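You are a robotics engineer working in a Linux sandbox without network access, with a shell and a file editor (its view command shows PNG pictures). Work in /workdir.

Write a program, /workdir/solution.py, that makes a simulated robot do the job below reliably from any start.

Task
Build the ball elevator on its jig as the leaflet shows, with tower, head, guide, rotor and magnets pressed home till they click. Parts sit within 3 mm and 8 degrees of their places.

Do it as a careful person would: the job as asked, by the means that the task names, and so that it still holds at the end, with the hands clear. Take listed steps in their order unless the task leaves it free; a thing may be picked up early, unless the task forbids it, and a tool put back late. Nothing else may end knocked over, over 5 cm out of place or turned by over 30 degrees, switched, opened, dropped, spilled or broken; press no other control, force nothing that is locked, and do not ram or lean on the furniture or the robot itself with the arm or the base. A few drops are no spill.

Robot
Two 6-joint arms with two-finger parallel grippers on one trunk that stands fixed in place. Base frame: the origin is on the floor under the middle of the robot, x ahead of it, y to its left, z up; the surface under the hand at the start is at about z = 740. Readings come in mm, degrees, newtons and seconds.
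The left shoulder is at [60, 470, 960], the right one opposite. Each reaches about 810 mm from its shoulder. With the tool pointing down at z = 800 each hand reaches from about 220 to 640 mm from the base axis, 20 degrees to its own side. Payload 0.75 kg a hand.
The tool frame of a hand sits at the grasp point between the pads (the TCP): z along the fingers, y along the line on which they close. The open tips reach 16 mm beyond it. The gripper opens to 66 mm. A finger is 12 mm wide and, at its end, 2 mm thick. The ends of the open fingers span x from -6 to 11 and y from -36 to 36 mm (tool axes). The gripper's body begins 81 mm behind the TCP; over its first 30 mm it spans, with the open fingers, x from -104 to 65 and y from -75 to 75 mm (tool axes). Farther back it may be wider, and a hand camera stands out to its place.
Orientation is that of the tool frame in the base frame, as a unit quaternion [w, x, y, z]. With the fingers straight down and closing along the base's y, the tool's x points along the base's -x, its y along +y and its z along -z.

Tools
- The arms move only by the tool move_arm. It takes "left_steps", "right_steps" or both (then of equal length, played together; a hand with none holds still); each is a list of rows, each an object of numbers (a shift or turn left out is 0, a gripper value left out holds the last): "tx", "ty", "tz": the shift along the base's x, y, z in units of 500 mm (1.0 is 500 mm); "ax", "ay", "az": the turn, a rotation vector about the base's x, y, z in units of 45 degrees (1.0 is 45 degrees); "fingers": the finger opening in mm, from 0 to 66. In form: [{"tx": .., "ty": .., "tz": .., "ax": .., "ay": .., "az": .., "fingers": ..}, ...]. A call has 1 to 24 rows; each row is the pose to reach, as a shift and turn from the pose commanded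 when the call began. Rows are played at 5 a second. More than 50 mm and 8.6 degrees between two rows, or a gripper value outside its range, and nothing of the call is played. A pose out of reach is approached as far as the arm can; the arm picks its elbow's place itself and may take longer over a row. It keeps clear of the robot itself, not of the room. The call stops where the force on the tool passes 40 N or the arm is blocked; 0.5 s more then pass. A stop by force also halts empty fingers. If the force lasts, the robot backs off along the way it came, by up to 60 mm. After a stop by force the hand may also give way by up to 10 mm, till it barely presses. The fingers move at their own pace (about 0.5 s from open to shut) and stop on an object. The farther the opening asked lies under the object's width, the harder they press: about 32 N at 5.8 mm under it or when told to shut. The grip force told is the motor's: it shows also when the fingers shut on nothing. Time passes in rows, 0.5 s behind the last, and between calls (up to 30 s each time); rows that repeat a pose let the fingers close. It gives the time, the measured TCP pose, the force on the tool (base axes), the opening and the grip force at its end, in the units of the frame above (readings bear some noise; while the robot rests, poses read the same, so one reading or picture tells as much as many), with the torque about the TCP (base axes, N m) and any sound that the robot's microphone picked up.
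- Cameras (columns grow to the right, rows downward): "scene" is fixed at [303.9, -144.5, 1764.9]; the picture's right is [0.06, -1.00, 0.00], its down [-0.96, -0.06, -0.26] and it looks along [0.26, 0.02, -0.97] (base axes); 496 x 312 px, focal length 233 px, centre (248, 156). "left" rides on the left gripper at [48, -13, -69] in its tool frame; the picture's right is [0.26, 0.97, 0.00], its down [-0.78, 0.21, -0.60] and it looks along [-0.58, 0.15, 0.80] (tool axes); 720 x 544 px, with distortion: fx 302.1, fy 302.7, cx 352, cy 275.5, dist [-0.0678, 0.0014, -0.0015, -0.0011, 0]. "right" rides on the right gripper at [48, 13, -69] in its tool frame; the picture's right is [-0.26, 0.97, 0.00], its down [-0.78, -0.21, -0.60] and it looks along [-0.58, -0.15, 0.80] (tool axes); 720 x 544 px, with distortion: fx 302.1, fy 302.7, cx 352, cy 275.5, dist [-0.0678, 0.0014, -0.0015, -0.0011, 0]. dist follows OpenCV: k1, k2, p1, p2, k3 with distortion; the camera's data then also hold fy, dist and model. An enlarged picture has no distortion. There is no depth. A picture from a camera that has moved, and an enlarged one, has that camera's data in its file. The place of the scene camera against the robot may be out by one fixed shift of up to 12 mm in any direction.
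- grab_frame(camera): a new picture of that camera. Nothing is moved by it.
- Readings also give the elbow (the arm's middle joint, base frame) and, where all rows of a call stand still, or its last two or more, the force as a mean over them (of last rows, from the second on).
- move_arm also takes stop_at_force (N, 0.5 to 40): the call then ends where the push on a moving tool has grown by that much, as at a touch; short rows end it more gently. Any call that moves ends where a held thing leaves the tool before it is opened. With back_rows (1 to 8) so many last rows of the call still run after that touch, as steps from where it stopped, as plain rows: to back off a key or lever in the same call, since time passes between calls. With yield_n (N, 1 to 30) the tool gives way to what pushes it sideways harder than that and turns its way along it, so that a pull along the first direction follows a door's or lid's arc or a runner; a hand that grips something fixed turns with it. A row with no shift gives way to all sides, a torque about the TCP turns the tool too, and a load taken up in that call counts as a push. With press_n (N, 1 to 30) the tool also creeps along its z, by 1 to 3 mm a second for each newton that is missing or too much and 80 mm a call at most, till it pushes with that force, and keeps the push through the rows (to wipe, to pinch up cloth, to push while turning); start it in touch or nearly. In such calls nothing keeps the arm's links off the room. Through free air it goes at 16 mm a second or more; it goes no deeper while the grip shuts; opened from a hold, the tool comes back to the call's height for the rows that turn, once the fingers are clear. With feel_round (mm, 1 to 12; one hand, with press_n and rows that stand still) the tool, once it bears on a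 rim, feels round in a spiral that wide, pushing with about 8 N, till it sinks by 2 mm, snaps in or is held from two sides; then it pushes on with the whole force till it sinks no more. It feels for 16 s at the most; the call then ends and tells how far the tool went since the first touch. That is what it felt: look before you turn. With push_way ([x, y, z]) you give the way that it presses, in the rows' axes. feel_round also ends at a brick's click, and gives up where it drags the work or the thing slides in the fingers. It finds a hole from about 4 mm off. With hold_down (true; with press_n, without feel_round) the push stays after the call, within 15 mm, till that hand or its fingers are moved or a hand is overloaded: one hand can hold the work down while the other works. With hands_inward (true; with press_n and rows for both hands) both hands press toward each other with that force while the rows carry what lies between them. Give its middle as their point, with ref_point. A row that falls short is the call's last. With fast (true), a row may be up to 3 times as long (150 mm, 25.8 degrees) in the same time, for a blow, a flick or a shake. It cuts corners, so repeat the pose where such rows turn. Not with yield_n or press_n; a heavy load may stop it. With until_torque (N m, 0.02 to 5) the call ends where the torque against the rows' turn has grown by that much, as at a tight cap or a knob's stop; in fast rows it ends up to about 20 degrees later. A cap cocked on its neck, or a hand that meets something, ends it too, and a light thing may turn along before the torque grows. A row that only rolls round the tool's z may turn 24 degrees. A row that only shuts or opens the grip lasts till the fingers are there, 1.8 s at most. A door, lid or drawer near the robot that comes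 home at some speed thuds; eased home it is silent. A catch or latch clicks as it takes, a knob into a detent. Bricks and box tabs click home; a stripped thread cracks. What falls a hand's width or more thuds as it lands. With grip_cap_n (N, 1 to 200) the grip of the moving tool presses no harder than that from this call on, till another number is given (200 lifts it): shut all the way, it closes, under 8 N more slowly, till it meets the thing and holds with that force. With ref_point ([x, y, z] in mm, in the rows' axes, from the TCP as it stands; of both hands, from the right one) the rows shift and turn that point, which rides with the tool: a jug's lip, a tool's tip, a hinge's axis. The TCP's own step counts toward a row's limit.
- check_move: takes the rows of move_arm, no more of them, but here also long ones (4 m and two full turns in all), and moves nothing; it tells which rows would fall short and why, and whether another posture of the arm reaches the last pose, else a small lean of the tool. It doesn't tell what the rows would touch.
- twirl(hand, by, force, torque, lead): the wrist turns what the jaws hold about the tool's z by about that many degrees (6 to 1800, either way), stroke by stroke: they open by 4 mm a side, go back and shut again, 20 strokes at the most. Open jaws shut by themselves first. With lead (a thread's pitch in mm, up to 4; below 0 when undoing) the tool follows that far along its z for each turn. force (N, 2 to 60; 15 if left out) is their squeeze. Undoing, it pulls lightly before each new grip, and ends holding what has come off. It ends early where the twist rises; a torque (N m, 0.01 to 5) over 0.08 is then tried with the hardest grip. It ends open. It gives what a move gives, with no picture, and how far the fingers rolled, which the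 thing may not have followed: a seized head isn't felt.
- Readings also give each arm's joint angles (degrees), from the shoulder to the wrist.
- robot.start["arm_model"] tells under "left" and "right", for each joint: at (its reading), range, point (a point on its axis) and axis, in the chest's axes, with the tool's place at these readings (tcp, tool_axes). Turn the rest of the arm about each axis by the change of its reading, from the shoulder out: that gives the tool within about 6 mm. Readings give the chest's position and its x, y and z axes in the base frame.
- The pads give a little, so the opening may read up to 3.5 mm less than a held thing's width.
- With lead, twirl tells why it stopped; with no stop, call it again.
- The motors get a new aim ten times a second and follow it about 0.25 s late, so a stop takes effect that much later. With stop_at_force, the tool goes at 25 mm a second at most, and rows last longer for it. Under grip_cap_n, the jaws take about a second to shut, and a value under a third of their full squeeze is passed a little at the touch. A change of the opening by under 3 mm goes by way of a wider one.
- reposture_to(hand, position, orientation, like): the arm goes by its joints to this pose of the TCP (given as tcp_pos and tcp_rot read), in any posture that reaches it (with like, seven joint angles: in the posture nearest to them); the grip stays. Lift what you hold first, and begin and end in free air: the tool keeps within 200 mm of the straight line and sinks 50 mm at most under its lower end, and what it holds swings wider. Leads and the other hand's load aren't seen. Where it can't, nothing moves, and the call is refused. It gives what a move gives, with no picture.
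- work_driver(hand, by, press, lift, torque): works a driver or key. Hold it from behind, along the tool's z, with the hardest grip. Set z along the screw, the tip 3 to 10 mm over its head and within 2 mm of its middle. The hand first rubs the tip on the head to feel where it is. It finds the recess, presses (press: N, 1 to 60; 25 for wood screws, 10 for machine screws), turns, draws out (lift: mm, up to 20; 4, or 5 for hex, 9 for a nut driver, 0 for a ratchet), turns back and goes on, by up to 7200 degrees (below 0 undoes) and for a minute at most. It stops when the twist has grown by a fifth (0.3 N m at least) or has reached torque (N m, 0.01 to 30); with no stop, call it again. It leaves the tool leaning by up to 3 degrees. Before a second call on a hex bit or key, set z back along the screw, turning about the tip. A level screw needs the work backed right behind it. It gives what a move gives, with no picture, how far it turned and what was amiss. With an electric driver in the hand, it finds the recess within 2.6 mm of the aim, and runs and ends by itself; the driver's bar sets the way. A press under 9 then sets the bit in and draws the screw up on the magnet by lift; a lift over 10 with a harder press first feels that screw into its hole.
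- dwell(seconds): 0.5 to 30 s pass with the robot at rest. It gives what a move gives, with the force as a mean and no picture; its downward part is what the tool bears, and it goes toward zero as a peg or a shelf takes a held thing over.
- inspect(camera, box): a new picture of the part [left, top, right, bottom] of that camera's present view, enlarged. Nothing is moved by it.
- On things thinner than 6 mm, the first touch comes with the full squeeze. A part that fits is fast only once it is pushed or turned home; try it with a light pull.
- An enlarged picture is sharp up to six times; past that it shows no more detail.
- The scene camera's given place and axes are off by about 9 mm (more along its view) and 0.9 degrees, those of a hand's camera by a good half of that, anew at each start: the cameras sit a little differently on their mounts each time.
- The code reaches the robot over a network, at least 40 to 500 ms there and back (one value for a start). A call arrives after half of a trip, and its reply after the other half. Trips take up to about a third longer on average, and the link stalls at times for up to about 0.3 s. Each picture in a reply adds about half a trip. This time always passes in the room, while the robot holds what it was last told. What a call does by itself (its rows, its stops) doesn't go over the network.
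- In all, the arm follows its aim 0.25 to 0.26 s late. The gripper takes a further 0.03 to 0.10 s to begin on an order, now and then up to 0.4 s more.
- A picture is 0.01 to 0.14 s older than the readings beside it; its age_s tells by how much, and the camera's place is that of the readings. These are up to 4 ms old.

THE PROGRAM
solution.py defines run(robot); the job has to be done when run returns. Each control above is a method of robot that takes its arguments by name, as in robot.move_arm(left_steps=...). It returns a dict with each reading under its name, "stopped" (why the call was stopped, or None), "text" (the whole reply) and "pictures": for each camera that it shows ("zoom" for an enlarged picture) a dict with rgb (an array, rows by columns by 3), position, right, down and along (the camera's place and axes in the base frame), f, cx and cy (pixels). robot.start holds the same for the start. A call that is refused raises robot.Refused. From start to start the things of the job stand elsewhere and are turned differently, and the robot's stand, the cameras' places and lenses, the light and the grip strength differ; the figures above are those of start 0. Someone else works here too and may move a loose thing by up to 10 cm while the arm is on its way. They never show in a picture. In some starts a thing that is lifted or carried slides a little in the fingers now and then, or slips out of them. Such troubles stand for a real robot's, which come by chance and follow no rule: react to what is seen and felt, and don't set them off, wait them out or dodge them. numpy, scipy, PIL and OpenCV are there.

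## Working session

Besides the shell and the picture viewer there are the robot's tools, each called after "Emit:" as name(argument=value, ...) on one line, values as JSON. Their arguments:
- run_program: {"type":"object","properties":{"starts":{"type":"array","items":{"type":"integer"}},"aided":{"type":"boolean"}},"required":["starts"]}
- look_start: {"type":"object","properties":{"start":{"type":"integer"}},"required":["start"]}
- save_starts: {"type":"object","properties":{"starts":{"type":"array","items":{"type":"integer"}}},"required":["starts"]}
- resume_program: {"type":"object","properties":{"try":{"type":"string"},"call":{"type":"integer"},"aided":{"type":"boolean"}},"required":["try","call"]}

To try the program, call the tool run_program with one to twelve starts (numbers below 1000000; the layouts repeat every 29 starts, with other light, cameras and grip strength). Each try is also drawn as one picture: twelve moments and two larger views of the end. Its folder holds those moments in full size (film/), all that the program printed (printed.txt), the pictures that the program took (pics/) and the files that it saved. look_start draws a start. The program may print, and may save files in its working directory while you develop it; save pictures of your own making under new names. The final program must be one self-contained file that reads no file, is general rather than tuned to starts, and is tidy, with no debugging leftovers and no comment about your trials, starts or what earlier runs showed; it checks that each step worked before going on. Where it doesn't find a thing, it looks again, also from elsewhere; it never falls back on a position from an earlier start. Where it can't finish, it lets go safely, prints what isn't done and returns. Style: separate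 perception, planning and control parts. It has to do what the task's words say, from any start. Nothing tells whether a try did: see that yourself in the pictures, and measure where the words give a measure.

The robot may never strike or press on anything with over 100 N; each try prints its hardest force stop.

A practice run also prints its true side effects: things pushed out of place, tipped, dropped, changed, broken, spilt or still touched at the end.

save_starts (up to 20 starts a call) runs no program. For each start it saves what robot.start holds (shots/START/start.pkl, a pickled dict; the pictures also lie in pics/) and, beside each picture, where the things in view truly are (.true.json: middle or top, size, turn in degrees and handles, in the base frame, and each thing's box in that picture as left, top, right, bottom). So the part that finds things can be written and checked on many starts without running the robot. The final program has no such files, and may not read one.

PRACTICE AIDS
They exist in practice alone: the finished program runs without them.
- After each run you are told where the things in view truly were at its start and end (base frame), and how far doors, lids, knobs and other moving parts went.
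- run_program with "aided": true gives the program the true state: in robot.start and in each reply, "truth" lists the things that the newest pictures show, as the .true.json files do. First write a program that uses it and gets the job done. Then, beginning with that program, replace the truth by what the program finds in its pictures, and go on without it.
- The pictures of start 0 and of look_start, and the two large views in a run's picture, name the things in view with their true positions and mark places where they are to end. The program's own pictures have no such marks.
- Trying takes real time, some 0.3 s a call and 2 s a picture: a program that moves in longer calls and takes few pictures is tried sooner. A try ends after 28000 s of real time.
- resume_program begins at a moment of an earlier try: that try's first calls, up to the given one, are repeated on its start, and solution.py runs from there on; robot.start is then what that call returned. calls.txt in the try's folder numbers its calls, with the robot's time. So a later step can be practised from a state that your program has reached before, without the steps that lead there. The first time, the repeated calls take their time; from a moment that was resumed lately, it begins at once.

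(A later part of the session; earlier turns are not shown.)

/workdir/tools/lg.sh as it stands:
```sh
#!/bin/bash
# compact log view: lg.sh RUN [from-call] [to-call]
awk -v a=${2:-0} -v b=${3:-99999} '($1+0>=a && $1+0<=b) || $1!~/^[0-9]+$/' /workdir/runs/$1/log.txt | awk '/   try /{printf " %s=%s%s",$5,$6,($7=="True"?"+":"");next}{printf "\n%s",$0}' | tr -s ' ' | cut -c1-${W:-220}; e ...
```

```bash
cd /workdir; for s in 3 5 7 12 16; do echo "=== $s"; W=150 tools/lg.sh 042_start$s | grep -E "SETBACK|PICK|FED|SET DOWN|PRESS|RAKE|SLIDE|Error" | cut -c1-84; done
```

```text
=== 3
 168 375 53 SLIDE JIG right [440. -20.] -92.79 21
 210 452 60 PICK foot right [-0.17 0. -0.98] [0. 1. 0.] 58.00
 250 521 61 FED foot [-0.2 0.5 3.9 0.3 -0.1 0.7] 0 q=90/90
 270 541 62 FED foot [-0.1 -0.1 1.2 0.2 -0.1 0.5] 0
 277 558 62 PICK tower right [-0.64 0. -0.77] [ 0. -1. 0.] 42
 319 617 64 FED tower [ 0.1 0. 0.2 -0. -0.1 0.5] 1
 325 629 66 PICK cover right [0.64 0.77 0. ] [ 0. 0. -1.] 34.00
 338 654 67 SET DOWN [ 407. -229.7 756.95] q=80/83 0N=7.2/1.8 0N=5.8/1.5 0N=5.4/1.8 
 355 687 70 PICK cover right [ 0. 0.77 -0.64] [1. 0. 0.] 9.40
 392 739 72 FED cover [-0.2 0.5 0.4 0.8 0.2 -0.2] 0
 394 744 72 SETBACK a catch has let go
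 415 790 74 PRESS tower [1.24 1.17]
 440 829 76 PICK motor right [-0.17 0. -0.98] [0. 1. 0.] 16.00
 479 892 77 FED motor [-0.9 0.1 8.5 0.2 0.5 0.3] 1 q=91/84
 504 930 78 FED motor [-0.4 -0.2 7.9 0. 0.2 0.2] 1 q=90/85
 523 955 79 FED motor [-0.9 1.6 9. 0.2 0.4 0.3] 1 q=86/83
 552 1002 80 FED motor [-1.2 -0. 8.7 0.1 0.4 0.1] 1 q=90/83
 574 1033 80 FED motor [-0.9 -0.4 7.9 0.1 0.3 0.1] 1 q=87/84
 598 1059 82 FED motor [-1.3 0.6 0.8 1.5 -0.6 0.2] 1
 605 1079 82 PICK head right [-0.5 0. -0.87] [0. 1. 0.] 40.15
 645 1145 84 FED head [-0.5 0.4 7.3 0.3 0.1 0.3] 1 q=87/87
 665 1173 85 FED head [-0.8 0.5 7.5 0.3 0.2 0.1] 1 q=83/83
 684 1199 85 FED head [-0.9 0.4 7. 0.1 0.1 0.3] 1 q=83/83
 711 1241 86 FED head [-0.6 0.5 7.2 0.2 0.2 0.2] 1 q=85/85
 730 1266 87 FED head [-0.4 -0.8 8. -0.3 0.1 0. ] 1 q=82/82
 749 1292 88 FED head [-0.8 0.2 7.7 -0. 0.2 0.1] 1 q=81/81
 755 1298 89 SETBACK the head didn't go in
 801 1392 92 FED head [-0.2 1.1 6.8 0.1 0.3 -0. ] 1 q=85/84
 835 1432 94 FED head [ 0.4 0.5 0.3 0.3 -0.2 -0.2] 2
 842 1451 95 PICK guide left [ 0.5 0. -0.87] [0. 1. 0.] 13.30
 883 1520 97 FED guide [ 1.1 0.9 7.7 0.4 -0.3 -0.1] 2 q=88/85
 909 1550 99 FED guide [ 0.3 -0.1 0. 0. 0.1 0.2] 3
 915 1564 100 PICK rotor left [-0.17 0.3 -0.94] [0.87 0.5 0. ] 15.70
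 970 1653 106 FED rotor [ -1. 2.2 9. -12.6 -7.7 -2.4] 3 q=95/95
 992 1679 108 FED rotor [-0.2 -0.9 0.4 -1.1 -0.8 -0.6] 4
1000 1697 112 PICK magnet left [-0.5 0. -0.87] [0. 1. 0.] 10
=== 5
 168 335 54 PICK foot left [ 0.17 0. -0.98] [ 0. -1. 0.] 58.00
 208 392 55 FED foot [ 0.5 0.1 1.5 -0.2 0.1 -0.1] 0
 215 408 56 PICK tower right [ 0. -0.34 -0.94] [-1. 0. 0.] 29
 227 426 56 SET DOWN [ 345. -240. 753.3] q=79/80 0N=6.4/1.0 0N=6.3/0.8 2N=6.3/0.8
 242 447 58 PICK tower right [-0.64 0. -0.77] [0. 1. 0.] 42
 283 495 60 FED tower [-0. 0. -0. -0.3 -0.1 0.2] 1
 289 507 61 PICK cover left [ 0.94 0. -0.34] [ 0. -1. 0.] 25.90
 331 571 63 FED cover [ 0.8 -0. 19. 0.5 -0.3 -0.2] 1 q=96/95
 353 599 64 FED cover [-0.2 0.7 18.7 0.2 -0.1 0. ] 1 q=96/95
 372 622 65 FED cover [ 0.4 0.4 19.3 0.2 -0.4 0. ] 1 q=96/95
 396 653 65 FED cover [-0.1 1.2 19.3 0.2 -0.1 0.1] 1 q=96/95
 416 677 66 FED cover [ 0.4 0.3 19.2 0.2 -0.2 0.1] 1 q=97/96
 438 704 67 FED cover [ 0. 0.4 18.7 0.1 -0. 0.2] 1 q=96/96
 444 708 67 SETBACK the cover didn't go in
 489 782 70 FED cover [ 1.1 -0.2 19.6 0.4 -0.2 -0.1] 1 q=97/96
 508 804 70 FED cover [ 0.1 0.2 19.2 -0. -0.1 0.1] 1 q=97/96
 527 826 71 FED cover [-0.2 0.6 19. 0.3 -0. -0.1] 1 q=97/96
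 566 865 72 FED cover [ 0.1 0.3 -0.1 0.3 -1.4 0.1] 1
 572 877 73 PICK motor right [-0.5 0. -0.87] [0. 1. 0.] 16.00
 613 928 75 FED motor [-0.8 0.2 3. 0.8 1.8 -0.2] 1 0N=2.2/0.5 0N=2.1/0.5 2N=1.9/0.8 
 623 935 75 FED motor [-0. 0.2 2. -0.2 0.5 0.1] 1 0N=1.7/1.2 2N=0.4/1.5 2N=0.1/1.8 4
 633 943 76 FED motor [-1.5 -0.3 1.4 0.4 -0.1 0.5] 1
 640 958 77 PICK head right [ 0. 0.5 -0.87] [1. 0. 0.] 36.50
 682 1023 79 FED head [-0.7 0.3 8.1 0.1 0.2 -0.1] 1 q=88/90
 703 1049 79 FED head [-0.3 0.3 7.6 0.3 0.2 -0.4] 1 q=86/88
 726 1067 81 FED head [ 0.7 0.2 0. -0. 0.4 0.1] 2
 732 1080 82 PICK guide left [-1. 0. -0.] [0. 1. 0.] 13.30
 745 1101 82 SET DOWN [353.18 313.17 756.66] q=77/77 0N=7.9/1.0 0N=6.6/0.4 0N=5.1/0.
 763 1127 84 PICK guide left [0. 1. 0.] [0. 0. 1.] 13.20
 777 1150 85 SET DOWN [334.56 296.92 749.85] q=87/89 0N=5.0/1.7 0N=3.9/1.7 0N=3.8/1.
 794 1181 87 PICK guide left [0.34 0.94 0. ] [ 0. 0. -1.] 13.20
 845 1247 90 FED guide [-0.3 -0.2 0.1 0.2 0.1 0.6] 3
 851 1260 91 PICK rotor left [-0.25 0.43 -0.87] [0.87 0.5 0. ] 15.70
 880 1309 95 SETBACK no free way for the right arm
 946 1407 106 FED rotor [ 0.5 0.3 -0.7 -0.2 -0.6 0. ] 4
 955 1428 110 PICK magnet left [-0.5 0. -0.87] [0. 1. 0.] 10
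1015 1503 115 FED magnet [-0.7 0.3 -1.3 0.6 1.9 0.1] 5
1024 1523 120 PICK magnet left [ 0. 0. -1.] [0. 1. 0.] 10
1084 1612 126 FED magnet [-0.6 0.3 -0.2 1.5 0.2 4.1] 6
1093 1631 130 PRESS magnet [inf inf]
1097 1638 133 PRESS magnet [inf inf]
1101 1645 139 PRESS magnet [inf inf]
1105 1653 142 PICK magnet left [-0.17 0. -0.98] [0. 1. 0.] 10
1157 1736 147 FED magnet [-0.7 -0.4 5.8 2.3 -2.2 -0. ] 6 q=90/90
=== 7
 172 347 58 SLIDE JIG right [440. -95.] -82.28 21
 214 416 63 PICK foot right [ 0. 0. -1.] [0. 1. 0.] 58.00
 255 488 66 FED foot [-0.3 -0. 3.7 -0. 0. -0.2] 0 q=93/92
 278 509 67 FED foot [-0.4 0.5 0.5 -0.1 -0.1 -0.1] 0
 285 525 67 PICK tower right [-0.64 0. -0.77] [ 0. -1. 0.] 42
 326 571 69 FED tower [-0. 0.1 -0.1 0.1 -0.1 -0. ] 1
 332 582 70 PICK cover right [ 0.98 0. -0.17] [0. 1. 0.] 25.90
 346 604 71 SET DOWN [293.82 -30.27 742.28] q=97/98 0N=6.8/0.3 2N=6.9/0.8
 362 636 75 PICK cover left [ 0.87 0. -0.5 ] [ 0. -1. 0.] 25.90
 417 718 79 FED cover [ 0.9 0.3 0.5 0.4 2.9 -2.5] 1
 424 733 79 PICK motor right [ 0.17 0. -0.98] [0. 1. 0.] 16.00
 467 794 83 FED motor [-0.1 0.2 -0.1 -0.7 0.3 -0.4] 1
 474 812 83 PICK head right [ 0. 0. -1.] [ 0. -1. 0.] 40.15
 519 863 86 FED head [-0. -0.1 -0. 0.1 -0.2 0.1] 2
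 525 874 88 PICK guide left [-0.62 0.79 0. ] [-0.79 -0.62 0. ] 52.50
 537 895 88 SET DOWN [300.5 -14.5 752.66] q=90/90 0N=7.7/1.8 2N=4.0/0.4 1N=3.4/0.6 1
 558 937 90 PICK guide right [-0. 1. 0.] [ 0. 0. -1.] 13.20
 598 1002 92 FED guide [-1.6 0.7 10.8 0.8 0.2 0.1] 2 >>=POP q=53/81
 617 1025 92 FED guide [-0.8 0.3 10.9 0.8 0.2 0.1] 2 >>=POP q=53/80
 641 1049 94 FED guide [-0.4 -0.1 -0.2 0.2 0.1 0.4] 3
 649 1066 96 PICK rotor left [ 0. 0.34 -0.94] [-1. 0. 0.] 15.70
 664 1095 99 SETBACK no free way for the left arm
 680 1132 104 SETBACK no free way for the left arm
 695 1162 106 SET DOWN [394.78 159.1 744. ] q=93/94 0N=7.2/1.4 0N=5.4/1.7 0N=5.2/1.5
 712 1192 111 PICK rotor left [-0.17 0.3 -0.94] [0.87 0.5 0. ] 15.70
 725 1220 114 SETBACK no free way for the left arm
 741 1259 118 SETBACK no free way for the left arm
 756 1292 121 SET DOWN [394.78 159.1 744. ] q=90/91 0N=5.4/1.1 0N=5.1/1.0 2N=4.8/0.3
 772 1319 123 PICK rotor left [-0.25 0.43 -0.87] [-0.87 -0.5 0. ] 15.70
 830 1395 130 FED rotor [ 0.4 -0.2 -0.9 -1. -0.4 0.6] 4
 838 1414 134 PICK magnet left [-0.64 0. -0.77] [0. 1. 0.] 10
 898 1493 140 FED magnet [-1.1 -3.2 -3.8 2.2 0.3 0.2] 4 0N=-5.0/1.7/0.4 q=36/82
 903 1497 141 FED magnet [-0.6 0.6 -2.6 -1.5 -0.1 -0.1] 4 0N=-3.9/2.2/0.2 q=36/77
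 908 1500 141 FED magnet [-0.7 0.9 -2.1 -0.3 -1.1 0.7] 4
 956 1599 151 PRESS rotor [2.6 5.82]
 999 1670 157 PRESS rotor [2.64 5.97]
1038 1736 161 PRESS head [1.45 1.17]
=== 12
 168 342 61 PICK tower right [-0.77 0. -0.64] [ 0. -1. 0.] 42
 180 370 61 SET DOWN [ 435. -243.5 758.52] q=78/79 0N=6.3/0.5 0N=6.2/0.5 2N=6.1/1.4
 196 399 69 SLIDE JIG right [440. -80.] -85.03 21
 240 471 73 PICK foot right [ 0. 0. -1.] [0. 1. 0.] 58.00
 281 533 75 FED foot [ 1. 0.6 5.4 0.3 -0.2 0.2] 0 q=94/93
 307 559 76 FED foot [ 0.1 -0.3 0.9 0.1 -0.1 0.4] 0
 314 576 76 PICK tower right [-0.77 0. -0.64] [ 0. -1. 0.] 42
 364 640 78 FED tower [-0.1 0. -0.1 -0.1 -0.2 0.5] 1
 370 651 79 PICK cover right [1. 0. 0.] [0. 1. 0.] 25.90
 383 670 80 SET DOWN [321.18 14.73 742.28] q=96/97 0N=6.0/1.4 0N=6.2/0.9 2N=6.0/1.2
 402 711 82 PICK cover left [ 0.77 0. -0.64] [ 0. -1. 0.] 25.90
 454 782 84 FED cover [-0.2 0.5 -0. -0.1 -0.2 -0.4] 1
 461 796 85 PICK motor right [ 0. 0. -1.] [0. 1. 0.] 16.00
 504 861 87 FED motor [-0.8 0.6 7.9 0.1 0.1 0. ] 1 q=90/85
 523 876 88 FED motor [ 0.2 -0.1 0.3 0.5 -0.1 0.3] 1
 531 896 89 PICK head right [-0.34 0. -0.94] [0. 1. 0.] 40.15
 581 973 93 FED head [ 0.3 -0. 0.3 0.1 0.5 0.1] 2
 588 989 94 PICK guide left [-0. 1. 0.] [ 0. 0. -1.] 13.20
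 600 1008 96 SET DOWN [362.55 370.58 745.85] q=85/86 0N=6.8/1.3 0N=5.5/0.9 0N=3.9/0.
 618 1040 105 PICK guide left [0.5 0.87 0. ] [ 0. 0. -1.] 13.20
 666 1113 108 FED guide [-0.4 -0.1 0. 0.1 0.1 0.9] 2 0N=0.5/0.5 >>=POP 2N=0.1/0.3 >>
 673 1118 108 FED guide [-0.5 -0.1 -0. -0. -0. 0.8] 2 0N=-0.3/0.7 >>=POP 2N=-0.7/0.6
 680 1123 109 FED guide [-0.4 -0. 0. 0.1 -0.1 0.8] 1
 682 1128 109 SETBACK a catch has let go
 704 1178 113 PRESS head [1.39 1.14]
 733 1226 116 PRESS guide [2.05 1.34]
 761 1270 118 PRESS tower [1.66 1.39]
 787 1310 120 PICK rotor left [-0.17 0.3 -0.94] [0.87 0.5 0. ] 15.70
 845 1382 128 FED rotor [-0.1 -0.7 -0.8 -0.8 -2.5 0.4] 2
 853 1400 129 PRESS rotor [2.59 5.81]
 895 1467 135 PICK magnet left [-0.34 0. -0.94] [0. 1. 0.] 10
 956 1552 143 FED magnet [-3.8 -1.8 -0.1 1.6 10. 2.1] 3
 964 1571 147 PRESS magnet [3.72 7.84]
1006 1639 155 PICK magnet left [-0.17 0. -0.98] [0. 1. 0.] 10
1066 1729 160 FED magnet [-0.3 -0.3 2. 1.3 -6.6 -1.5] 3 >>=POP 0N=6.2/22.7/-0.1 q=62
1075 1741 161 SETBACK the elevator isn't where it was
1077 1748 163 SETBACK no free way for the right arm
1078 1750 164 SETBACK no free way for the right arm
=== 16
 175 380 64 PICK foot right [-0.64 0. -0.77] [ 0. -1. 0.] 58.00
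 215 441 65 FED foot [-0.1 -0.3 1. -0.1 -0.2 0.4] 0
 222 460 66 PICK tower right [-0.64 0. -0.77] [ 0. -1. 0.] 42
 272 529 68 FED tower [-0.1 0.1 -0. 0.2 -0. 0.6] 1
 278 544 69 PICK cover right [1. 0. 0.] [0. 1. 0.] 25.90
 291 567 69 SET DOWN [285. -17.63 742.28] q=96/96 0N=8.7/0.7 0N=7.7/0.9 0N=6.8/0.8 0
 312 608 71 PICK cover left [ 0.87 0. -0.5 ] [ 0. -1. 0.] 25.90
 362 684 73 FED cover [ 1.4 0.1 -0.2 0.1 -3.8 -0.3] 1
 368 699 74 PICK motor right [-0.5 0. -0.87] [0. 1. 0.] 16.00
 418 768 76 FED motor [-0.6 0. 0.3 -0.2 0.2 -0.6] 1
 425 785 77 PICK head right [-0.94 0. -0.34] [ 0. -1. 0.] 40.15
 467 850 78 FED head [-0. -0.1 7.6 0.1 0.1 0. ] 1 q=87/88
 488 880 79 FED head [ 0. -0.1 7.3 0.1 -0. 0.1] 1 q=85/85
 513 918 80 FED head [-0.8 -0.4 7.6 -0.2 0.4 0.1] 1 q=84/84
 533 946 81 FED head [ 0.1 -0.5 7.1 -0.4 0.1 -0.2] 1 q=87/87
 555 977 82 FED head [-1. 0.2 7.8 0.2 0.4 -0. ] 1 q=86/86
 575 1005 82 FED head [-0.1 -0.2 7.6 0. 0.3 0.1] 1 q=85/85
 581 1010 83 SETBACK the head didn't go in
 625 1092 86 FED head [-0.4 0. 7.6 0.1 0.4 0.2] 1 q=87/87
 647 1123 87 FED head [-0.4 0.1 7.6 0. 0.1 0. ] 1 q=89/88
 672 1160 88 FED head [-0.5 -0.1 7.7 -0.1 0.5 -0.3] 1 q=88/87
 691 1186 88 FED head [-0.3 -0.2 7.6 -0.1 0.2 -0. ] 1 q=86/87
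 713 1217 89 FED head [-0.5 -0.1 7.8 -0. 0.2 -0.1] 1 q=88/88
 739 1257 90 FED head [-1.4 0.9 8.6 0.4 0.5 -0.1] 1 q=85/86
 745 1262 91 SETBACK the head didn't go in
 763 1305 93 SET DOWN [ 425.47 -238.61 755.2 ] q=76/88
 780 1339 94 PICK head right [-0.64 0. -0.77] [0. 1. 0.] 40.15
 823 1413 97 FED head [-0. 0.2 6.8 -0.3 0.2 -0.2] 1 q=87/91
 842 1438 97 FED head [-1.4 0.2 7.6 -0.4 0.7 -0.2] 1 q=85/92
 863 1468 98 FED head [-0.3 0.1 7. -0.1 0.4 0.2] 1 q=89/91
 887 1503 99 FED head [-0.9 0. 7.3 -0.1 0.5 0. ] 1 q=89/89
 913 1543 100 FED head [-0.7 -0. 7.3 0.3 0.3 0.5] 1 q=89/88
 932 1568 101 FED head [-0.9 0.2 7.9 0.1 0.4 0.4] 1 q=81/91
 938 1574 102 SETBACK the head didn't go in
 984 1665 105 FED head [-0.3 0.4 7.2 0.1 0. 0.1] 1 q=85/90
1007 1698 106 FED head [-0.5 -0. 7.1 0. 0.3 0. ] 1 q=86/92
1028 1728 107 FED head [-0.2 0.3 7.6 0. 0.2 0.2] 1 q=81/92
```

```bash
cd /workdir; W=330 tools/lg.sh 042_start0 350 430 | cut -c1-330; echo; W=330 tools/lg.sh 042_start5 300 375; W=400 tools/lg.sh 042_start5 527 572
```

```text
 350 616 71 audit 1 tow 82 z0.4 0.4/0 foo 82 z-0.3 0.5/0
 350 616 71 SAVED 350
 350 616 71 route cover 4.10 2.25 1.85 best [inf 1.1] [0.87 0.52]
 350 616 71 PICK cover right [ 0.94 0. -0.34] [ 0. -1. 0.] 25.90
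 353 622 71 glance cover 0.97 [-0.16 0. 0.98] 0.17 t=-.2,-.4,1.3
 356 626 71 glance cover 0.97 [0.02 0.08 0.1 ] 0.14 t=.5,-.1,.0
 360 631 71 gripped cover 25.00 25.90 [-0.19 0.78 0.06 -0.11 -0.18 0.04] q=88/95
 362 634 71 hold cover 25.00 [ 0.1 0.2 -0.8 0. 1. 0.1] q=94/94
 366 639 72 line up 0.86 [-1.6 -0.3 -0.2] q=94/94
 372 643 72 line up 0.86 [-1.2 0.6 0. ] [ 0.1 0. -0.2 -0.1 0.3 -0.2] co2=91 co0=97 co1=100 t=-.3,-1.0,-1.2 t=-.2,-.3,-1.8 e=-.2,-.6,.6 e=-.1,-.4,.1 e=-.1,-.5,.1 t=-.0,-.6,.2 e=.5,.4,-.1 e=.4,.3,-.2 e=.4,.2,-.3 t=.2,.4,.5 e=.1,.4,.4 e=.0,.3,.3 e=.0,-.1,.3
 386 663 72 FED cover [ 0. -0. 20.4 -0.2 -0.2 0.2] 1 q=94/94
 391 665 73 line up 0.85 [-1. 0.3 0.2] [ 0. 0.1 -0.1 0.1 0.1 -0. ] co2=90 co0=98 co1=100 t=-.0,.4,-1.3 e=-.2,.3,1.0 e=-.1,.1,.1 e=-.1,-.2,-.0 t=-.2,-.6,-.8 e=-.1,-1.1,1.2 e=-.2,-1.0,1.2 e=-.4,-1.5,.5 t=-.0,-.8,.7 t=-.0,-.2,1.0 e=.0,-.2,.6 e=-.0,-.2,.4 e=.0,-.3,.3
 405 685 73 FED cover [ 0.1 -0.3 20.1 -0.4 0. 0. ] 1 q=97/94
 410 686 73 line up 0.86 [-0.9 0.5 0.3] [ 0. 0. 0. 0.1 -0.1 -0. ] co2=92 co0=96 co1=100 t=.1,-.4,.6 e=.1,-.2,.1 e=.1,-.2,.0 e=.1,-.2,-.1 t=-.1,.9,-.9 t=-.3,-.2,.1 e=-.2,.3,.5 e=-.2,.1,.2 e=-.1,-.1,-.1 t=.1,.1,.0 e=-.5,.2,.4 e=-.6,.1,.3 e=-.5,-.2,.3
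 424 706 74 FED cover [-0.4 -0.2 20.2 -0.1 -0.2 0.1] 1 q=95/94
 429 708 74 line up 0.87 [-1.1 0.4 0.1] [ 0. 0. -0. -0. -0.1 -0.1] co2=92 co0=96 co1=100 t=.2,-.1,.3
 ~~~~~~~~~~~~^^
 File "solution.py", line 2796, in advance
 self.recover()
 ~~~~~~~~~~~~^^
 File "solution.py", line 2940, in recover
 self.locate_jig()
 ~~~~~~~~~~~~~~~^^
 File "solution.py", line 2272, in locate_jig
 self.spot_jig(self.nearest_arm(self.jig.centre), self.jig.centre)
 ~~~~~~~~~~~~~^^^^^^^^^^^^^^^^^^^^^^^^^^^^^^^^^^^^^^^^^^^^^^^^^^^^
 File "solution.py", line 2264, in spot_jig
 if self.sight_jig(self.view(arm, around + step, 220, self.towards(arm, around + step, 72, aside), 400), True):
 ~~~~~~~~~^^^^^^^^^^^^^^^^^^^^^^^^^^^^^^^^^^^^^^^^^^^^^^^^^^^^^^^^^^^^^^^^^^^^^^^^^^^
 File "solution.py", line 2207, in view
 self.go(arm, postures[index])
 ~~~~~~~^^^^^^^^^^^^^^^^^^^^^^
 File "solution.py", line 2187, in go
 raise Setback("no free way for the %s arm" % arm.hand)
<run_path>.Setback: no free way for the left arm



 300 528 61 gripped cover 25.50 25.90 [ 0.04 -0.15 -0.12 0.08 -0.05 0.27] q=93/94 q=96/95
 307 537 62 line up 0.83 [-0.1 1.2 0.5] q=96/96
 313 543 63 line up 0.84 [ 0.5 -0.3 -0.3] [ 0. -0. 0.1 -0.3 -0.5 0.2] co2=92 co0=98 co1=99 t=.1,-.4,-1.9 t=.7,-.3,-.1 t=.4,1.0,1.4 t=.7,.2,.9 t=.4,.8,.1 e=.1,1.0,-.3 e=.5,1.4,-.4 e=.7,1.4,-.5 t=-.2,-.2,.3 e=.0,.8,-.1 e=.3,1.0,-.5 e=.4,1.1,-.6 t=-.6,.3,-.9 t=.3,-.1,.7 e=-.1,-.7,-1.1 e=.2,-.6,-1.0 e=.7,-.5,-1.1
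 331 571 63 FED cover [ 0.8 -0. 19. 0.5 -0.3 -0.2] 1 q=96/95
 336 573 63 line up 0.84 [ 0.6 -0.3 -0.2] [-0. 0. 0. 0. 0. -0.] co2=93 co0=98 co1=99 t=.6,.0,1.0 t=-.0,.3,.0 e=-.3,.0,-.7 e=.0,.1,-.8 e=.4,.2,-1.0 t=.8,-.3,1.6 t=-1.2,-.4,-2.4 t=-.5,-.2,-1.3 t=-.1,-.1,-.3 e=-.6,-.5,-1.0 e=-.3,-.3,-1.0 e=.4,.2,-1.0 t=.1,.1,-.1 e=-.6,-.1,.1 e=-.7,.2,-1.2 e=-.2,.6,-1.2
 353 599 64 FED cover [-0.2 0.7 18.7 0.2 -0.1 0. ] 1 q=96/95
 358 601 64 line up 0.81 [ 0.4 -0.2 -0.1] [ 0. -0. -0. -0.1 0. -0.1] co2=92 co0=98 co1=100 t=-.3,.5,-.2 e=-.4,.6,-.9 e=-.2,.7,-1.0 e=.3,.9,-1.0 t=-.3,-.5,.3 e=-.4,.2,-.8 e=-.1,.4,-.8 e=.3,.6,-.9 t=.9,-.8,.7 t=.2,.2,-.3 e=-.1,.2,-.3 e=.1,.2,-.6 e=.4,.4,-.6
 372 622 65 FED cover [ 0.4 0.4 19.3 0.2 -0.4 0. ] 1 q=96/95
 ~~~~~~~~~~~^^^^^
 File "solution.py", line 2489, in let_go
 self.rig.grip(arm, widest_opening(arm.limb, arm.bias @ arm.tool, max(width, arm.opening), space))
 ~~~~~~~~~~~~~^^^^^^^^^^^^^^^^^^^^^^^^^^^^^^^^^^^^^^^^^^^^^^^^^^^^^^^^^^^^^^^^^^^^^^^^^^^^^^^^^^^^
 File "solution.py", line 2116, in grip
 self.play({arm: [arm.aim] * 2}, float(np.clip(opening, 0, WIDE_OPEN)), **options)
 ~~~~~~~~~^^^^^^^^^^^^^^^^^^^^^^^^^^^^^^^^^^^^^^^^^^^^^^^^^^^^^^^^^^^^^^^^^^^^^^^^
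 File "solution.py", line 2029, in play
 reply = self.listen(self.robot.move_arm(**steps, **options))
 ~~~~~~~~~~~~~~~~~~~^^^^^^^^^^^^^^^^^^^^
 File "solution.py", line 3000, in call
 if _STATE['t'] > LIMIT[0] or _time.time() - _W0 > LIMIT[1]: raise Halt('limit')
 ^^^^^^^^^^^^^^^^^^^
<run_path>.Halt: limit


 527 826 71 FED cover [-0.2 0.6 19. 0.3 -0. -0.1] 1 q=97/96
 532 827 71 line up 0.82 [ 0. -0.7 0.3] [ 0. -0. -0. -0. 0.1 -0. ] co2=98 co0=98 co1=100 t=-.5,.5,-.2 t=-.2,-.6,-.6 e=-.0,-.1,-.1 e=.1,.1,-.2 e=.8,.4,-.6 t=-.5,-.1,-.6 t=.5,-.4,-.4 e=-.0,-.1,.1 e=.3,.5,.0 e=.4,.4,-.3 t=-.4,-.1,.3 e=-.9,.2,-.7 e=-.6,.3,-2.6 0N=15.2/0.7 0N=14.5/1.1 0N=13.0/0.9 0N=12.0/1.0 0N=11.1/1.3 0N=11.2/1.6 2N=7.2/0.3 1N=6.0/0.4 1N=4.6/0.3 1N=3.2/0.4 1N=2.1/0.2 1N=0.6/0.5 1N=-0
 566 865 72 line up 0.90 [-0.1 -0.5 -0.4] [-0.3 0.1 0.1 -0. 0.2 -0. ] co2=96 co0=96 co1=97
 566 865 72 FED cover [ 0.1 0.3 -0.1 0.3 -1.4 0.1] 1
 572 877 73 audit 1 tow 85 z0.1 0.2/0 cov 95 z-0.2 0.4/1 foo 86 z0.1 0.4/0
 572 877 73 SAVED 572
 572 877 73 route motor 2.83 0.65 2.18 best [inf 0.5] [0.97 2.08]
 572 877 73 PICK motor right [-0.5 0. -0.87] [0. 1. 0.] 16.00
 ~~~~~~~~~~~^^^^^
 File "solution.py", line 2489, in let_go
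 self.rig.grip(arm, widest_opening(arm.limb, arm.bias @ arm.tool, max(width, arm.opening), space))
 ~~~~~~~~~~~~~^^^^^^^^^^^^^^^^^^^^^^^^^^^^^^^^^^^^^^^^^^^^^^^^^^^^^^^^^^^^^^^^^^^^^^^^^^^^^^^^^^^^
 File "solution.py", line 2116, in grip
 self.play({arm: [arm.aim] * 2}, float(np.clip(opening, 0, WIDE_OPEN)), **options)
 ~~~~~~~~~^^^^^^^^^^^^^^^^^^^^^^^^^^^^^^^^^^^^^^^^^^^^^^^^^^^^^^^^^^^^^^^^^^^^^^^^
 File "solution.py", line 2029, in play
 reply = self.listen(self.robot.move_arm(**steps, **options))
 ~~~~~~~~~~~~~~~~~~~^^^^^^^^^^^^^^^^^^^^
 File "solution.py", line 3000, in call
 if _STATE['t'] > LIMIT[0] or _time.time() - _W0 > LIMIT[1]: raise Halt('limit')
 ^^^^^^^^^^^^^^^^^^^
<run_path>.Halt: limit
```

```bash
cd /workdir; W=400 tools/lg.sh 042_start16 425 535; W=400 tools/lg.sh 042_start16 780 845
```

```text
 425 785 76 audit 1 mot 69 z0.2 0.7/1 cov 97 z-0.1 0.3/0 tow 80 z0.1 0.2/1 foo 84 z-0.1 0.4/1
 425 785 76 SAVED 425
 425 785 77 route head 1.77 0.55 1.21 best [ inf 0.51] [0.82 0.74]
 425 785 77 PICK head right [-0.94 0. -0.34] [ 0. -1. 0.] 40.15
 428 790 77 glance head 0.94 [0.35 0.05 0.54] 0.34 t=.2,.5,2.7 t=-.2,.0,.0
 432 796 77 glance head 0.94 [ 0.05 -0.17 -0.03] 0.11 t=.6,.5,1.1 t=-.4,-.6,.2
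 437 805 77 gripped head 39.20 40.15 [-0.04 0.4 -0.31 0.01 -0.01 -0.05] q=36/90
 439 808 77 hold head 39.20 [ 0.6 0.2 -0.1 0. -0.1 0.3] q=74/85
 441 813 77 hold head 39.20 [ 0.1 -0.1 0.7 0. 0.2 -0.1]
 443 813 77 line up 0.79 [-0.1 -1.5 1.6] q=88/86
 449 818 78 line up 0.88 [-0.3 -0.5 0.8] [-0.1 0. -0. 0.1 0.2 -0.2] he2=82 he0=83 he1=85 t=-.3,-.0,-1.1 e=-.6,-.4,.2 e=-.7,-.4,.1 e=-.6,-.3,-.1 t=-.4,.6,.5 t=.7,-1.0,-.9 t=-.3,.2,.3 e=-.5,.0,1.0 e=-.6,.0,.7 e=-.7,-.0,-.0 t=.6,-.2,-1.1 t=-1.0,-.7,.2 t=-.6,.4,1.5 t=.2,.4,-.6 e=.1,.1,.9 e=.0,.1,.7 e=.2,.1,.3
 467 850 78 FED head [-0. -0.1 7.6 0.1 0.1 0. ] 1 q=87/88
 472 852 79 line up 0.84 [-0.5 -0.4 1. ] [-0. 0. -0. -0. -0.3 0.1] he2=81 he0=86 he1=86 t=.1,-1.4,-.7 t=-.7,.7,1.4 t=-.7,.9,1.0 t=-.0,.5,-.7 e=-.5,.1,.8 e=-.5,-.0,.7 e=-.5,.1,.3 t=-.1,-.3,.8 e=-.0,-.2,.1 e=.0,-.2,-.2 e=.2,-.1,-.4 t=.3,.5,-.6 e=.3,.1,.8 e=.2,-.1,.0 e=.3,.0,-.2
 488 880 79 FED head [ 0. -0.1 7.3 0.1 -0. 0.1] 1 q=85/85
 493 882 80 line up 0.86 [-0.3 -0.5 1. ] [-0. -0. -0. -0. 0. 0.1] he2=81 he0=86 he1=87 t=.6,.3,-.9 t=-.7,.4,1.2 t=-.1,.9,.8 t=.7,-.2,-.8 e=.4,-.4,.3 e=.2,-.1,.0 e=-.0,-.1,-.2 t=-.6,-2.1,.4 t=.4,-.1,.2 e=-.3,.4,.1 e=-.4,.5,-.3 e=-.5,.5,-.3 t=.8,1.5,-.5 t=-.7,-.8,.4 t=.7,-.2,-1.4 t=.0,.2,.6 e=-.3,-.3,.4 e=-.4,-.3,-.2 e=-.5,-.2,-.2
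 513 918 80 FED head [-0.8 -0.4 7.6 -0.2 0.4 0.1] 1 q=84/84
 518 920 81 line up 0.79 [-0.4 -0.5 0.9] [ 0.1 -0. 0. 0. 0.1 -0. ] mo2=32 he2=82 he0=85 he1=86 t=-.4,-.3,.3 e=-.5,.5,1.0 e=-.6,.2,.6 e=-.8,.2,.4 t=.5,-.1,-1.2 t=-.5,-.4,.6 e=-.2,-.4,.7 e=.0,-.5,-.0 e=.1,-.4,-.2 t=-.4,.9,1.4 t=-.1,.3,.2 e=-.3,.3,.7 e=-.0,.2,.2 e=.1,.2,-.1
 533 946 81 FED head [ 0.1 -0.5 7.1 -0.4 0.1 -0.2] 1 q=87/87
 File "solution.py", line 2089, in slide
 self.follow(arm, path, speed, free=free, **FINELY)
 ~~~~~~~~~~~^^^^^^^^^^^^^^^^^^^^^^^^^^^^^^^^^^^^^^^
 File "solution.py", line 2052, in follow
 self.play({arm: np.vstack([arm.moving_aim(rows, ways), arm.resting_aim(rows[-1])])}, fingers, **options)
 ~~~~~~~~~^^^^^^^^^^^^^^^^^^^^^^^^^^^^^^^^^^^^^^^^^^^^^^^^^^^^^^^^^^^^^^^^^^^^^^^^^^^^^^^^^^^^^^^^^^^^^^^
 File "solution.py", line 2029, in play
 reply = self.listen(self.robot.move_arm(**steps, **options))
 ~~~~~~~~~~~~~~~~~~~^^^^^^^^^^^^^^^^^^^^
 File "solution.py", line 3000, in call
 if _STATE['t'] > LIMIT[0] or _time.time() - _W0 > LIMIT[1]: raise Halt('limit')
 ^^^^^^^^^^^^^^^^^^^
<run_path>.Halt: limit


 780 1339 94 poses head [0.89 0.23 0.17 0.14 0.12]
 780 1339 94 pinpoint head 0.89 [1.5, 20.0] [ 426.22 -236.84 755.46] rise 0.09
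 780 1339 94 SAVED 780
 780 1339 94 route head 1.49 0.72 0.77 best [ inf 0.49] [0.82 0.75]
 780 1339 94 PICK head right [-0.64 0. -0.77] [0. 1. 0.] 40.15
 783 1348 95 glance head 0.91 [ 0.1 -0.3 0.15] 0.09 t=.1,1.3,.9
 786 1352 95 glance head 0.89 [-0.27 0.09 0.25] 0.14 t=.4,-1.3,.1 t=-.6,-.2,.0
 791 1361 95 gripped head 39.20 40.15 [ 0.27 0.38 -0.15 0.05 -0.21 -0.07] q=36/88
 793 1363 95 hold head 39.20 [-1. -0. 0.5 0.6 0.2 0.3] q=88/90
 797 1369 95 line up 0.84 [ 0.8 -0.3 0.4] q=87/90
 803 1377 96 line up 0.90 [-1. -1.1 0.5] [ 0.3 0.5 0.2 0.5 -0.1 0.1] he2=88 he0=90 he1=82 t=-.5,-1.5,-1.3 t=1.5,.0,-1.7 t=-.1,.7,1.2 t=-.3,-.9,-2.1 t=.1,.3,-.9 e=-.5,-.2,.9 e=-.4,-.3,-.2 e=-.6,-.2,-.3 t=.5,-1.1,-1.5 t=.1,.6,1.4 t=-.4,-.2,.7 e=-.5,.2,.7 e=-.4,-.0,.1 e=-.4,.1,.0 t=-.9,1.6,1.0 t=.3,-.4,.8 e=.4,.0,.2 e=.2,.1,-.5 e=.2,.3,-.8
 823 1413 97 FED head [-0. 0.2 6.8 -0.3 0.2 -0.2] 1 q=87/91
 828 1414 97 line up 0.86 [-0.3 -0.5 0.5] [ 0.1 0.1 0.1 0.1 -0.1 0.1] he2=86 he0=88 he1=82 t=-.1,-1.0,-2.0 t=-.0,-.4,.1 e=.1,-.3,.7 e=-.1,-.4,-.1 e=-.3,-.1,-.3 t=-.2,.3,1.0 e=.1,-.2,-.0 e=.7,-.1,-.4 e=.6,-.0,-.7 t=-.5,.2,.7 e=-.4,-.5,.2 e=-.6,-.3,.1 e=-1.0,.2,-.1
 842 1438 97 FED head [-1.4 0.2 7.6 -0.4 0.7 -0.2] 1 q=85/92
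 844 1440 97 hold head 39.20 [-0. -0. 0.2 -0. 0.3 0.3]
 File "solution.py", line 2089, in slide
 self.follow(arm, path, speed, free=free, **FINELY)
 ~~~~~~~~~~~^^^^^^^^^^^^^^^^^^^^^^^^^^^^^^^^^^^^^^^
 File "solution.py", line 2052, in follow
 self.play({arm: np.vstack([arm.moving_aim(rows, ways), arm.resting_aim(rows[-1])])}, fingers, **options)
 ~~~~~~~~~^^^^^^^^^^^^^^^^^^^^^^^^^^^^^^^^^^^^^^^^^^^^^^^^^^^^^^^^^^^^^^^^^^^^^^^^^^^^^^^^^^^^^^^^^^^^^^^
 File "solution.py", line 2029, in play
 reply = self.listen(self.robot.move_arm(**steps, **options))
 ~~~~~~~~~~~~~~~~~~~^^^^^^^^^^^^^^^^^^^^
 File "solution.py", line 3000, in call
 if _STATE['t'] > LIMIT[0] or _time.time() - _W0 > LIMIT[1]: raise Halt('limit')
 ^^^^^^^^^^^^^^^^^^^
<run_path>.Halt: limit
```

```bash
cd /workdir; grep -l "feel_round\|press_n" exp/* tmp/*.py 2>/dev/null; grep -l "feel_round" runs/*/calls.txt | head; ls exp; sed -i 's/|| \$1!~\/^\[0-9\]+\$\/'"'"'/|| ($1!~\/^[0-9]+$\/ \&\& b==99999)'"'"'/' tools/lg.sh; cat tools/lg.sh; W=500 tools/lg.sh 042_start7 558 649 | grep -v "route\|SAVED\|glance"; W=500 tools/lg.sh 042_start12 618 790 | grep -v "route\|SAVED\|glance"
```

```text
c1.py
c10.py
c2.py
c3.py
c4.py
c5.py
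c6.py
c7.py
c8.py
c9.py
e1.py
e2.py
e3.py
e4.py
e5.py
e6.py
e7.py
e8.py
f1.py
f2.py
f3.py
f4.py
kin.py
lib0.py
main.py
view.py
#!/bin/bash
# compact log view: lg.sh RUN [from-call] [to-call]
awk -v a=${2:-0} -v b=${3:-99999} '($1+0>=a && $1+0<=b) || ($1!~/^[0-9]+$/ && b==99999)' /workdir/runs/$1/log.txt | awk '/   try /{printf " %s=%s%s",$5,$6,($7=="True"?"+":"");next}{printf "\n%s",$0}' | tr -s ' ' | cut -c1-${W:-220}; echo

 558 937 90 poses guide [0.9 0.2 0.12 0.05 0.03]
 558 937 90 pinpoint guide 0.90 [1.5, 20.0] [301.63 -16.27 753.93] rise 2.58
 558 937 90 PICK guide right [-0. 1. 0.] [ 0. 0. -1.] 13.20
 569 957 90 gripped guide 12.20 13.20 [-1.19 -0.29 0.14 0.06 -0.04 0.37] q=36/87
 571 959 90 hold guide 12.20 [ 0.1 -0.3 1.1 1. 3.8 -0.4] q=83/87
 576 970 91 line up 0.75 [0.3 1.1 1.1] q=78/82
 582 976 91 line up 0.79 [0.6 1.1 0.8] [ 0.5 -1.6 -0.3 -0.4 0.4 1. ] gu2=86 gu0=42 gu1=63 t=.7,.6,1.3 >>=POP t=-.8,.6,.8 >>=SNAP t=-.9,-.1,.7 t=-.4,.2,1.1 e=-1.0,.5,3.5 e=-1.5,.5,3.5 e=-1.9,.6,3.6 >>=POP t=-.0,-.3,.4 >>=SNAP e=-1.3,.3,3.0 e=-1.5,.4,2.9 e=-2.2,.6,2.9 t=-.3,.2,.2 e=-.9,.4,2.6 e=-1.3,.6,2.6 e=-1.4,.6,2.6
 598 1002 92 FED guide [-1.6 0.7 10.8 0.8 0.2 0.1] 2 >>=POP q=53/81
 600 1003 92 hold guide 12.20 [-0.1 -0.1 1.3 0.1 -0.6 0. ]
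 603 1003 92 line up 0.83 [0.7 0.6 0.7] [ 0.3 -1.5 -0.2 0.2 0.3 -0.5] gu2=79 gu0=43 gu1=63 t=-.3,-.1,.5 >>=SNAP e=-1.2,.2,2.6 e=-1.4,.4,2.7 e=-1.5,.4,2.7 t=-.5,-.4,.2 e=-1.2,-.2,2.5 e=-1.5,-.0,2.6 e=-1.9,.2,2.7 t=-.7,.4,.5 t=.4,.1,.4 e=-.1,.1,2.7 e=-.3,.2,2.8 e=-.6,.2,2.6
 617 1025 92 FED guide [-0.8 0.3 10.9 0.8 0.2 0.1] 2 >>=POP q=53/80
 619 1026 92 hold guide 12.20 [-0.1 -0.1 1.3 -0.1 -0.4 -0.1]
 622 1026 93 line up 0.79 [0.4 0.8 0.2] [ 0.3 -1.6 -0.2 -0.1 0.2 0.2] gu2=84 gu0=46 gu1=63 >>=SNAP t=.7,-.7,.4 t=.5,.4,-2.4 t=.3,-.1,-2.7 t=-.3,-.7,-2.0 t=.3,-.3,-2.1 e=.3,-.3,.3 e=.3,-.1,-.7 e=.2,.1,-2.7 0N=3.4/0.2 0N=2.2/0.1 0N=2.2/0.2 >>=SNAP 2N=0.8/1.0 2N=0.7/1.1 4N=0.6/0.9 q=58/87
 638 1049 93 hold guide 12.20 [-0.2 -0.1 1.7 -0.4 0. -0.5]
 641 1049 94 line up 0.74 [-0.3 0.9 0.4] [ 0.1 -1.4 -0.4 -0.1 0.1 0.5] gu2=87 gu0=65 gu1=87
 641 1049 94 FED guide [-0.4 -0.1 -0.2 0.2 0.1 0.4] 3
 649 1066 95 audit 3 gui 85 z-0.2 0.5/1 mot 58 z-0.1 0.4/1 cov 89 z-0.0 0.6/2 foo 83 z0.1 0.3/1 hea 78 z1.3 1.5/6 tow 74 z0.1 0.2/1
 649 1066 96 PICK rotor left [ 0. 0.34 -0.94] [-1. 0. 0.] 15.70


 618 1040 105 poses guide [0.75 0.75 0.75 0.75 0.75]
 618 1040 105 pinpoint guide 0.75 [1.5, 20.0] [364.48 369.38 745.97] rise 2.21
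 618 1040 105 PICK guide left [0.5 0.87 0. ] [ 0. 0. -1.] 13.20
 628 1065 106 gripped guide 11.90 13.20 [-0. 0.08 -0.34 -0.05 -0. -0.16] q=61/86
 630 1067 106 hold guide 11.90 [-0.3 0. 0.1 0.5 0.3 -0.8] q=74/84
 633 1075 106 hold guide 11.90 [-0.4 0.2 0.8 0.4 0.2 0.3]
 635 1075 106 line up 0.72 [ 0.4 -0. -0.2] q=84/84
 642 1086 107 line up 0.71 [-0.4 -0. 0.1] [-0.5 -1.7 0.1 -0.7 -0.1 0.6] gu2=88 gu0=56 gu1=70 t=-.8,1.0,.3 t=-.2,.1,.2 e=.4,-.2,-.6 e=.5,-.1,-1.0 e=.2,.1,-1.1 t=.5,-.6,.6 t=-.0,-.0,-1.0 e=-.5,.2,.5 e=-.3,-.0,-1.4 e=-.5,-.1,-2.5 0N=4.9/0.1 0N=3.6/0.2 0N=2.7/0.3 0N=1.6/0.2 0N=1.2/0.3 2N=1.0/0.2 >>=SNAP 4N=-0.5/0.2 4N=-0.5/0.3 >>=POP 6N=-0.7/0.5 q=62/81
 663 1113 107 hold guide 11.90 [-0.4 0.1 1.2 0.1 0.3 0.7]
 666 1113 108 line up 0.72 [-0. 0.1 0.4] [-0.6 -1.4 0.1 -0.5 -0. 0.7] gu2=87 gu0=74 gu1=72
 666 1113 108 FED guide [-0.4 -0.1 0. 0.1 0.1 0.9] 2 0N=0.5/0.5 >>=POP 2N=0.1/0.3 >>=SNAP q=40/77
 670 1118 108 hold guide 11.90 [-0.5 0.2 1.7 -0.2 0.6 0.5]
 673 1118 108 line up 0.73 [-0.5 -0. 0.2] [-0.6 -1.2 0.1 -0.3 0.1 0.7] gu2=89 gu0=75 gu1=75
 673 1118 108 FED guide [-0.5 -0.1 -0. -0. -0. 0.8] 2 0N=-0.3/0.7 >>=POP 2N=-0.7/0.6 q=58/84
 677 1123 108 hold guide 11.90 [-0.4 0.2 1.3 -0.1 0.6 0.5]
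 680 1123 109 line up 0.70 [-0.7 0.4 0.1] [-0.5 -1.1 0.1 -0.4 -0.1 0.5] mo0=34 gu2=90 gu0=76 gu1=73
 680 1123 109 FED guide [-0.4 -0. 0. 0.1 -0.1 0.8] 1
 682 1128 109 SETBACK a catch has let go
 694 1159 111 jig at [440.47 -78.02] -86.28
 704 1178 113 audit 1 mot 52 z0.3 0.6/1 gui 88 z-0.1 0.3/1 cov 93 z-0.0 0.5/1 foo 89 z-0.2 0.2/1 tow 72 z0.1 0.1/1 hea 72 z0.2 0.4/0
 704 1178 113 PRESS head [1.39 1.14]
 708 1187 114 line up 0.92 [0.6 2. 0.6] t=-.9,.1,1.8 t=.5,-.7,.7
 713 1194 114 line up 0.89 [0.7 1.8 0.6] t=.4,-.6,.7
 717 1200 114 gripped head 39.40 40.15 [-0.35 0.93 -0.89 -0.27 -0.02 0.39] 0N=-0.8/0.9 0N=-0.8/0.9 2N=-0.9/1.2 4N=-1.0/1.2 7N=-1.1/0.9 11N=-1.2/0.7 15N=-1.3/0.3 20N=-1.6/0.4
 733 1226 116 audit 1 mot 50 z0.3 0.5/2 gui 78 z-0.1 0.5/1 cov 86 z-0.6 0.7/1 foo 85 z0.4 0.8/1 tow 78 z-0.1 0.2/0 hea 82 z-0.1 0.3/0
 733 1226 116 PRESS guide [2.05 1.34]
 738 1236 116 line up 0.86 [2.9 0.3 0.2] t=-.7,-.0,2.0 t=1.0,-.9,-.4
 743 1243 117 line up 0.85 [3.8 1.4 0.1] t=-.4,.5,.0
 747 1250 117 gripped guide 12.20 13.30 [-0.17 -0.52 0.18 0.14 0.02 0.13] 0N=-1.2/0.6 2N=-1.3/0.5 4N=-1.6/0.1 7N=-1.8/0.5 11N=-1.8/0.4 12N=-1.8/0.5
 761 1270 118 audit 1 mot 53 z0.5 1.0/2 gui 79 z-0.1 0.4/1 cov 86 z-0.5 0.8/2 foo 83 z0.4 0.8/1 tow 76 z-0.2 0.3/0 hea 82 z-0.1 0.2/0
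 761 1270 118 PRESS tower [1.66 1.39]
 766 1281 118 line up 0.86 [0.2 0.5 0.5] t=-.5,-.4,.5
 770 1286 119 line up 0.87 [-0.2 0.6 0.5] t=.0,.9,.3
 774 1292 119 gripped tower 41.20 42 [-0.07 -0.87 -0.21 0.28 -0.11 0.16] 0N=-0.3/0.3 2N=-0.4/0.4 4N=-0.5/0.5 7N=-0.6/0.6 11N=-0.6/0.8 12N=-0.6/0.9
 787 1310 120 audit 1 mot 54 z0.5 0.8/2 gui 79 z-0.1 0.3/1 cov 90 z0.2 0.8/2 foo 82 z-0.1 0.4/1 tow 83 z-0.1 0.2/1 hea 80 z0.3 0.3/0
 787 1310 120 PICK rotor left [-0.17 0.3 -0.94] [0.87 0.5 0. ] 15.70
```

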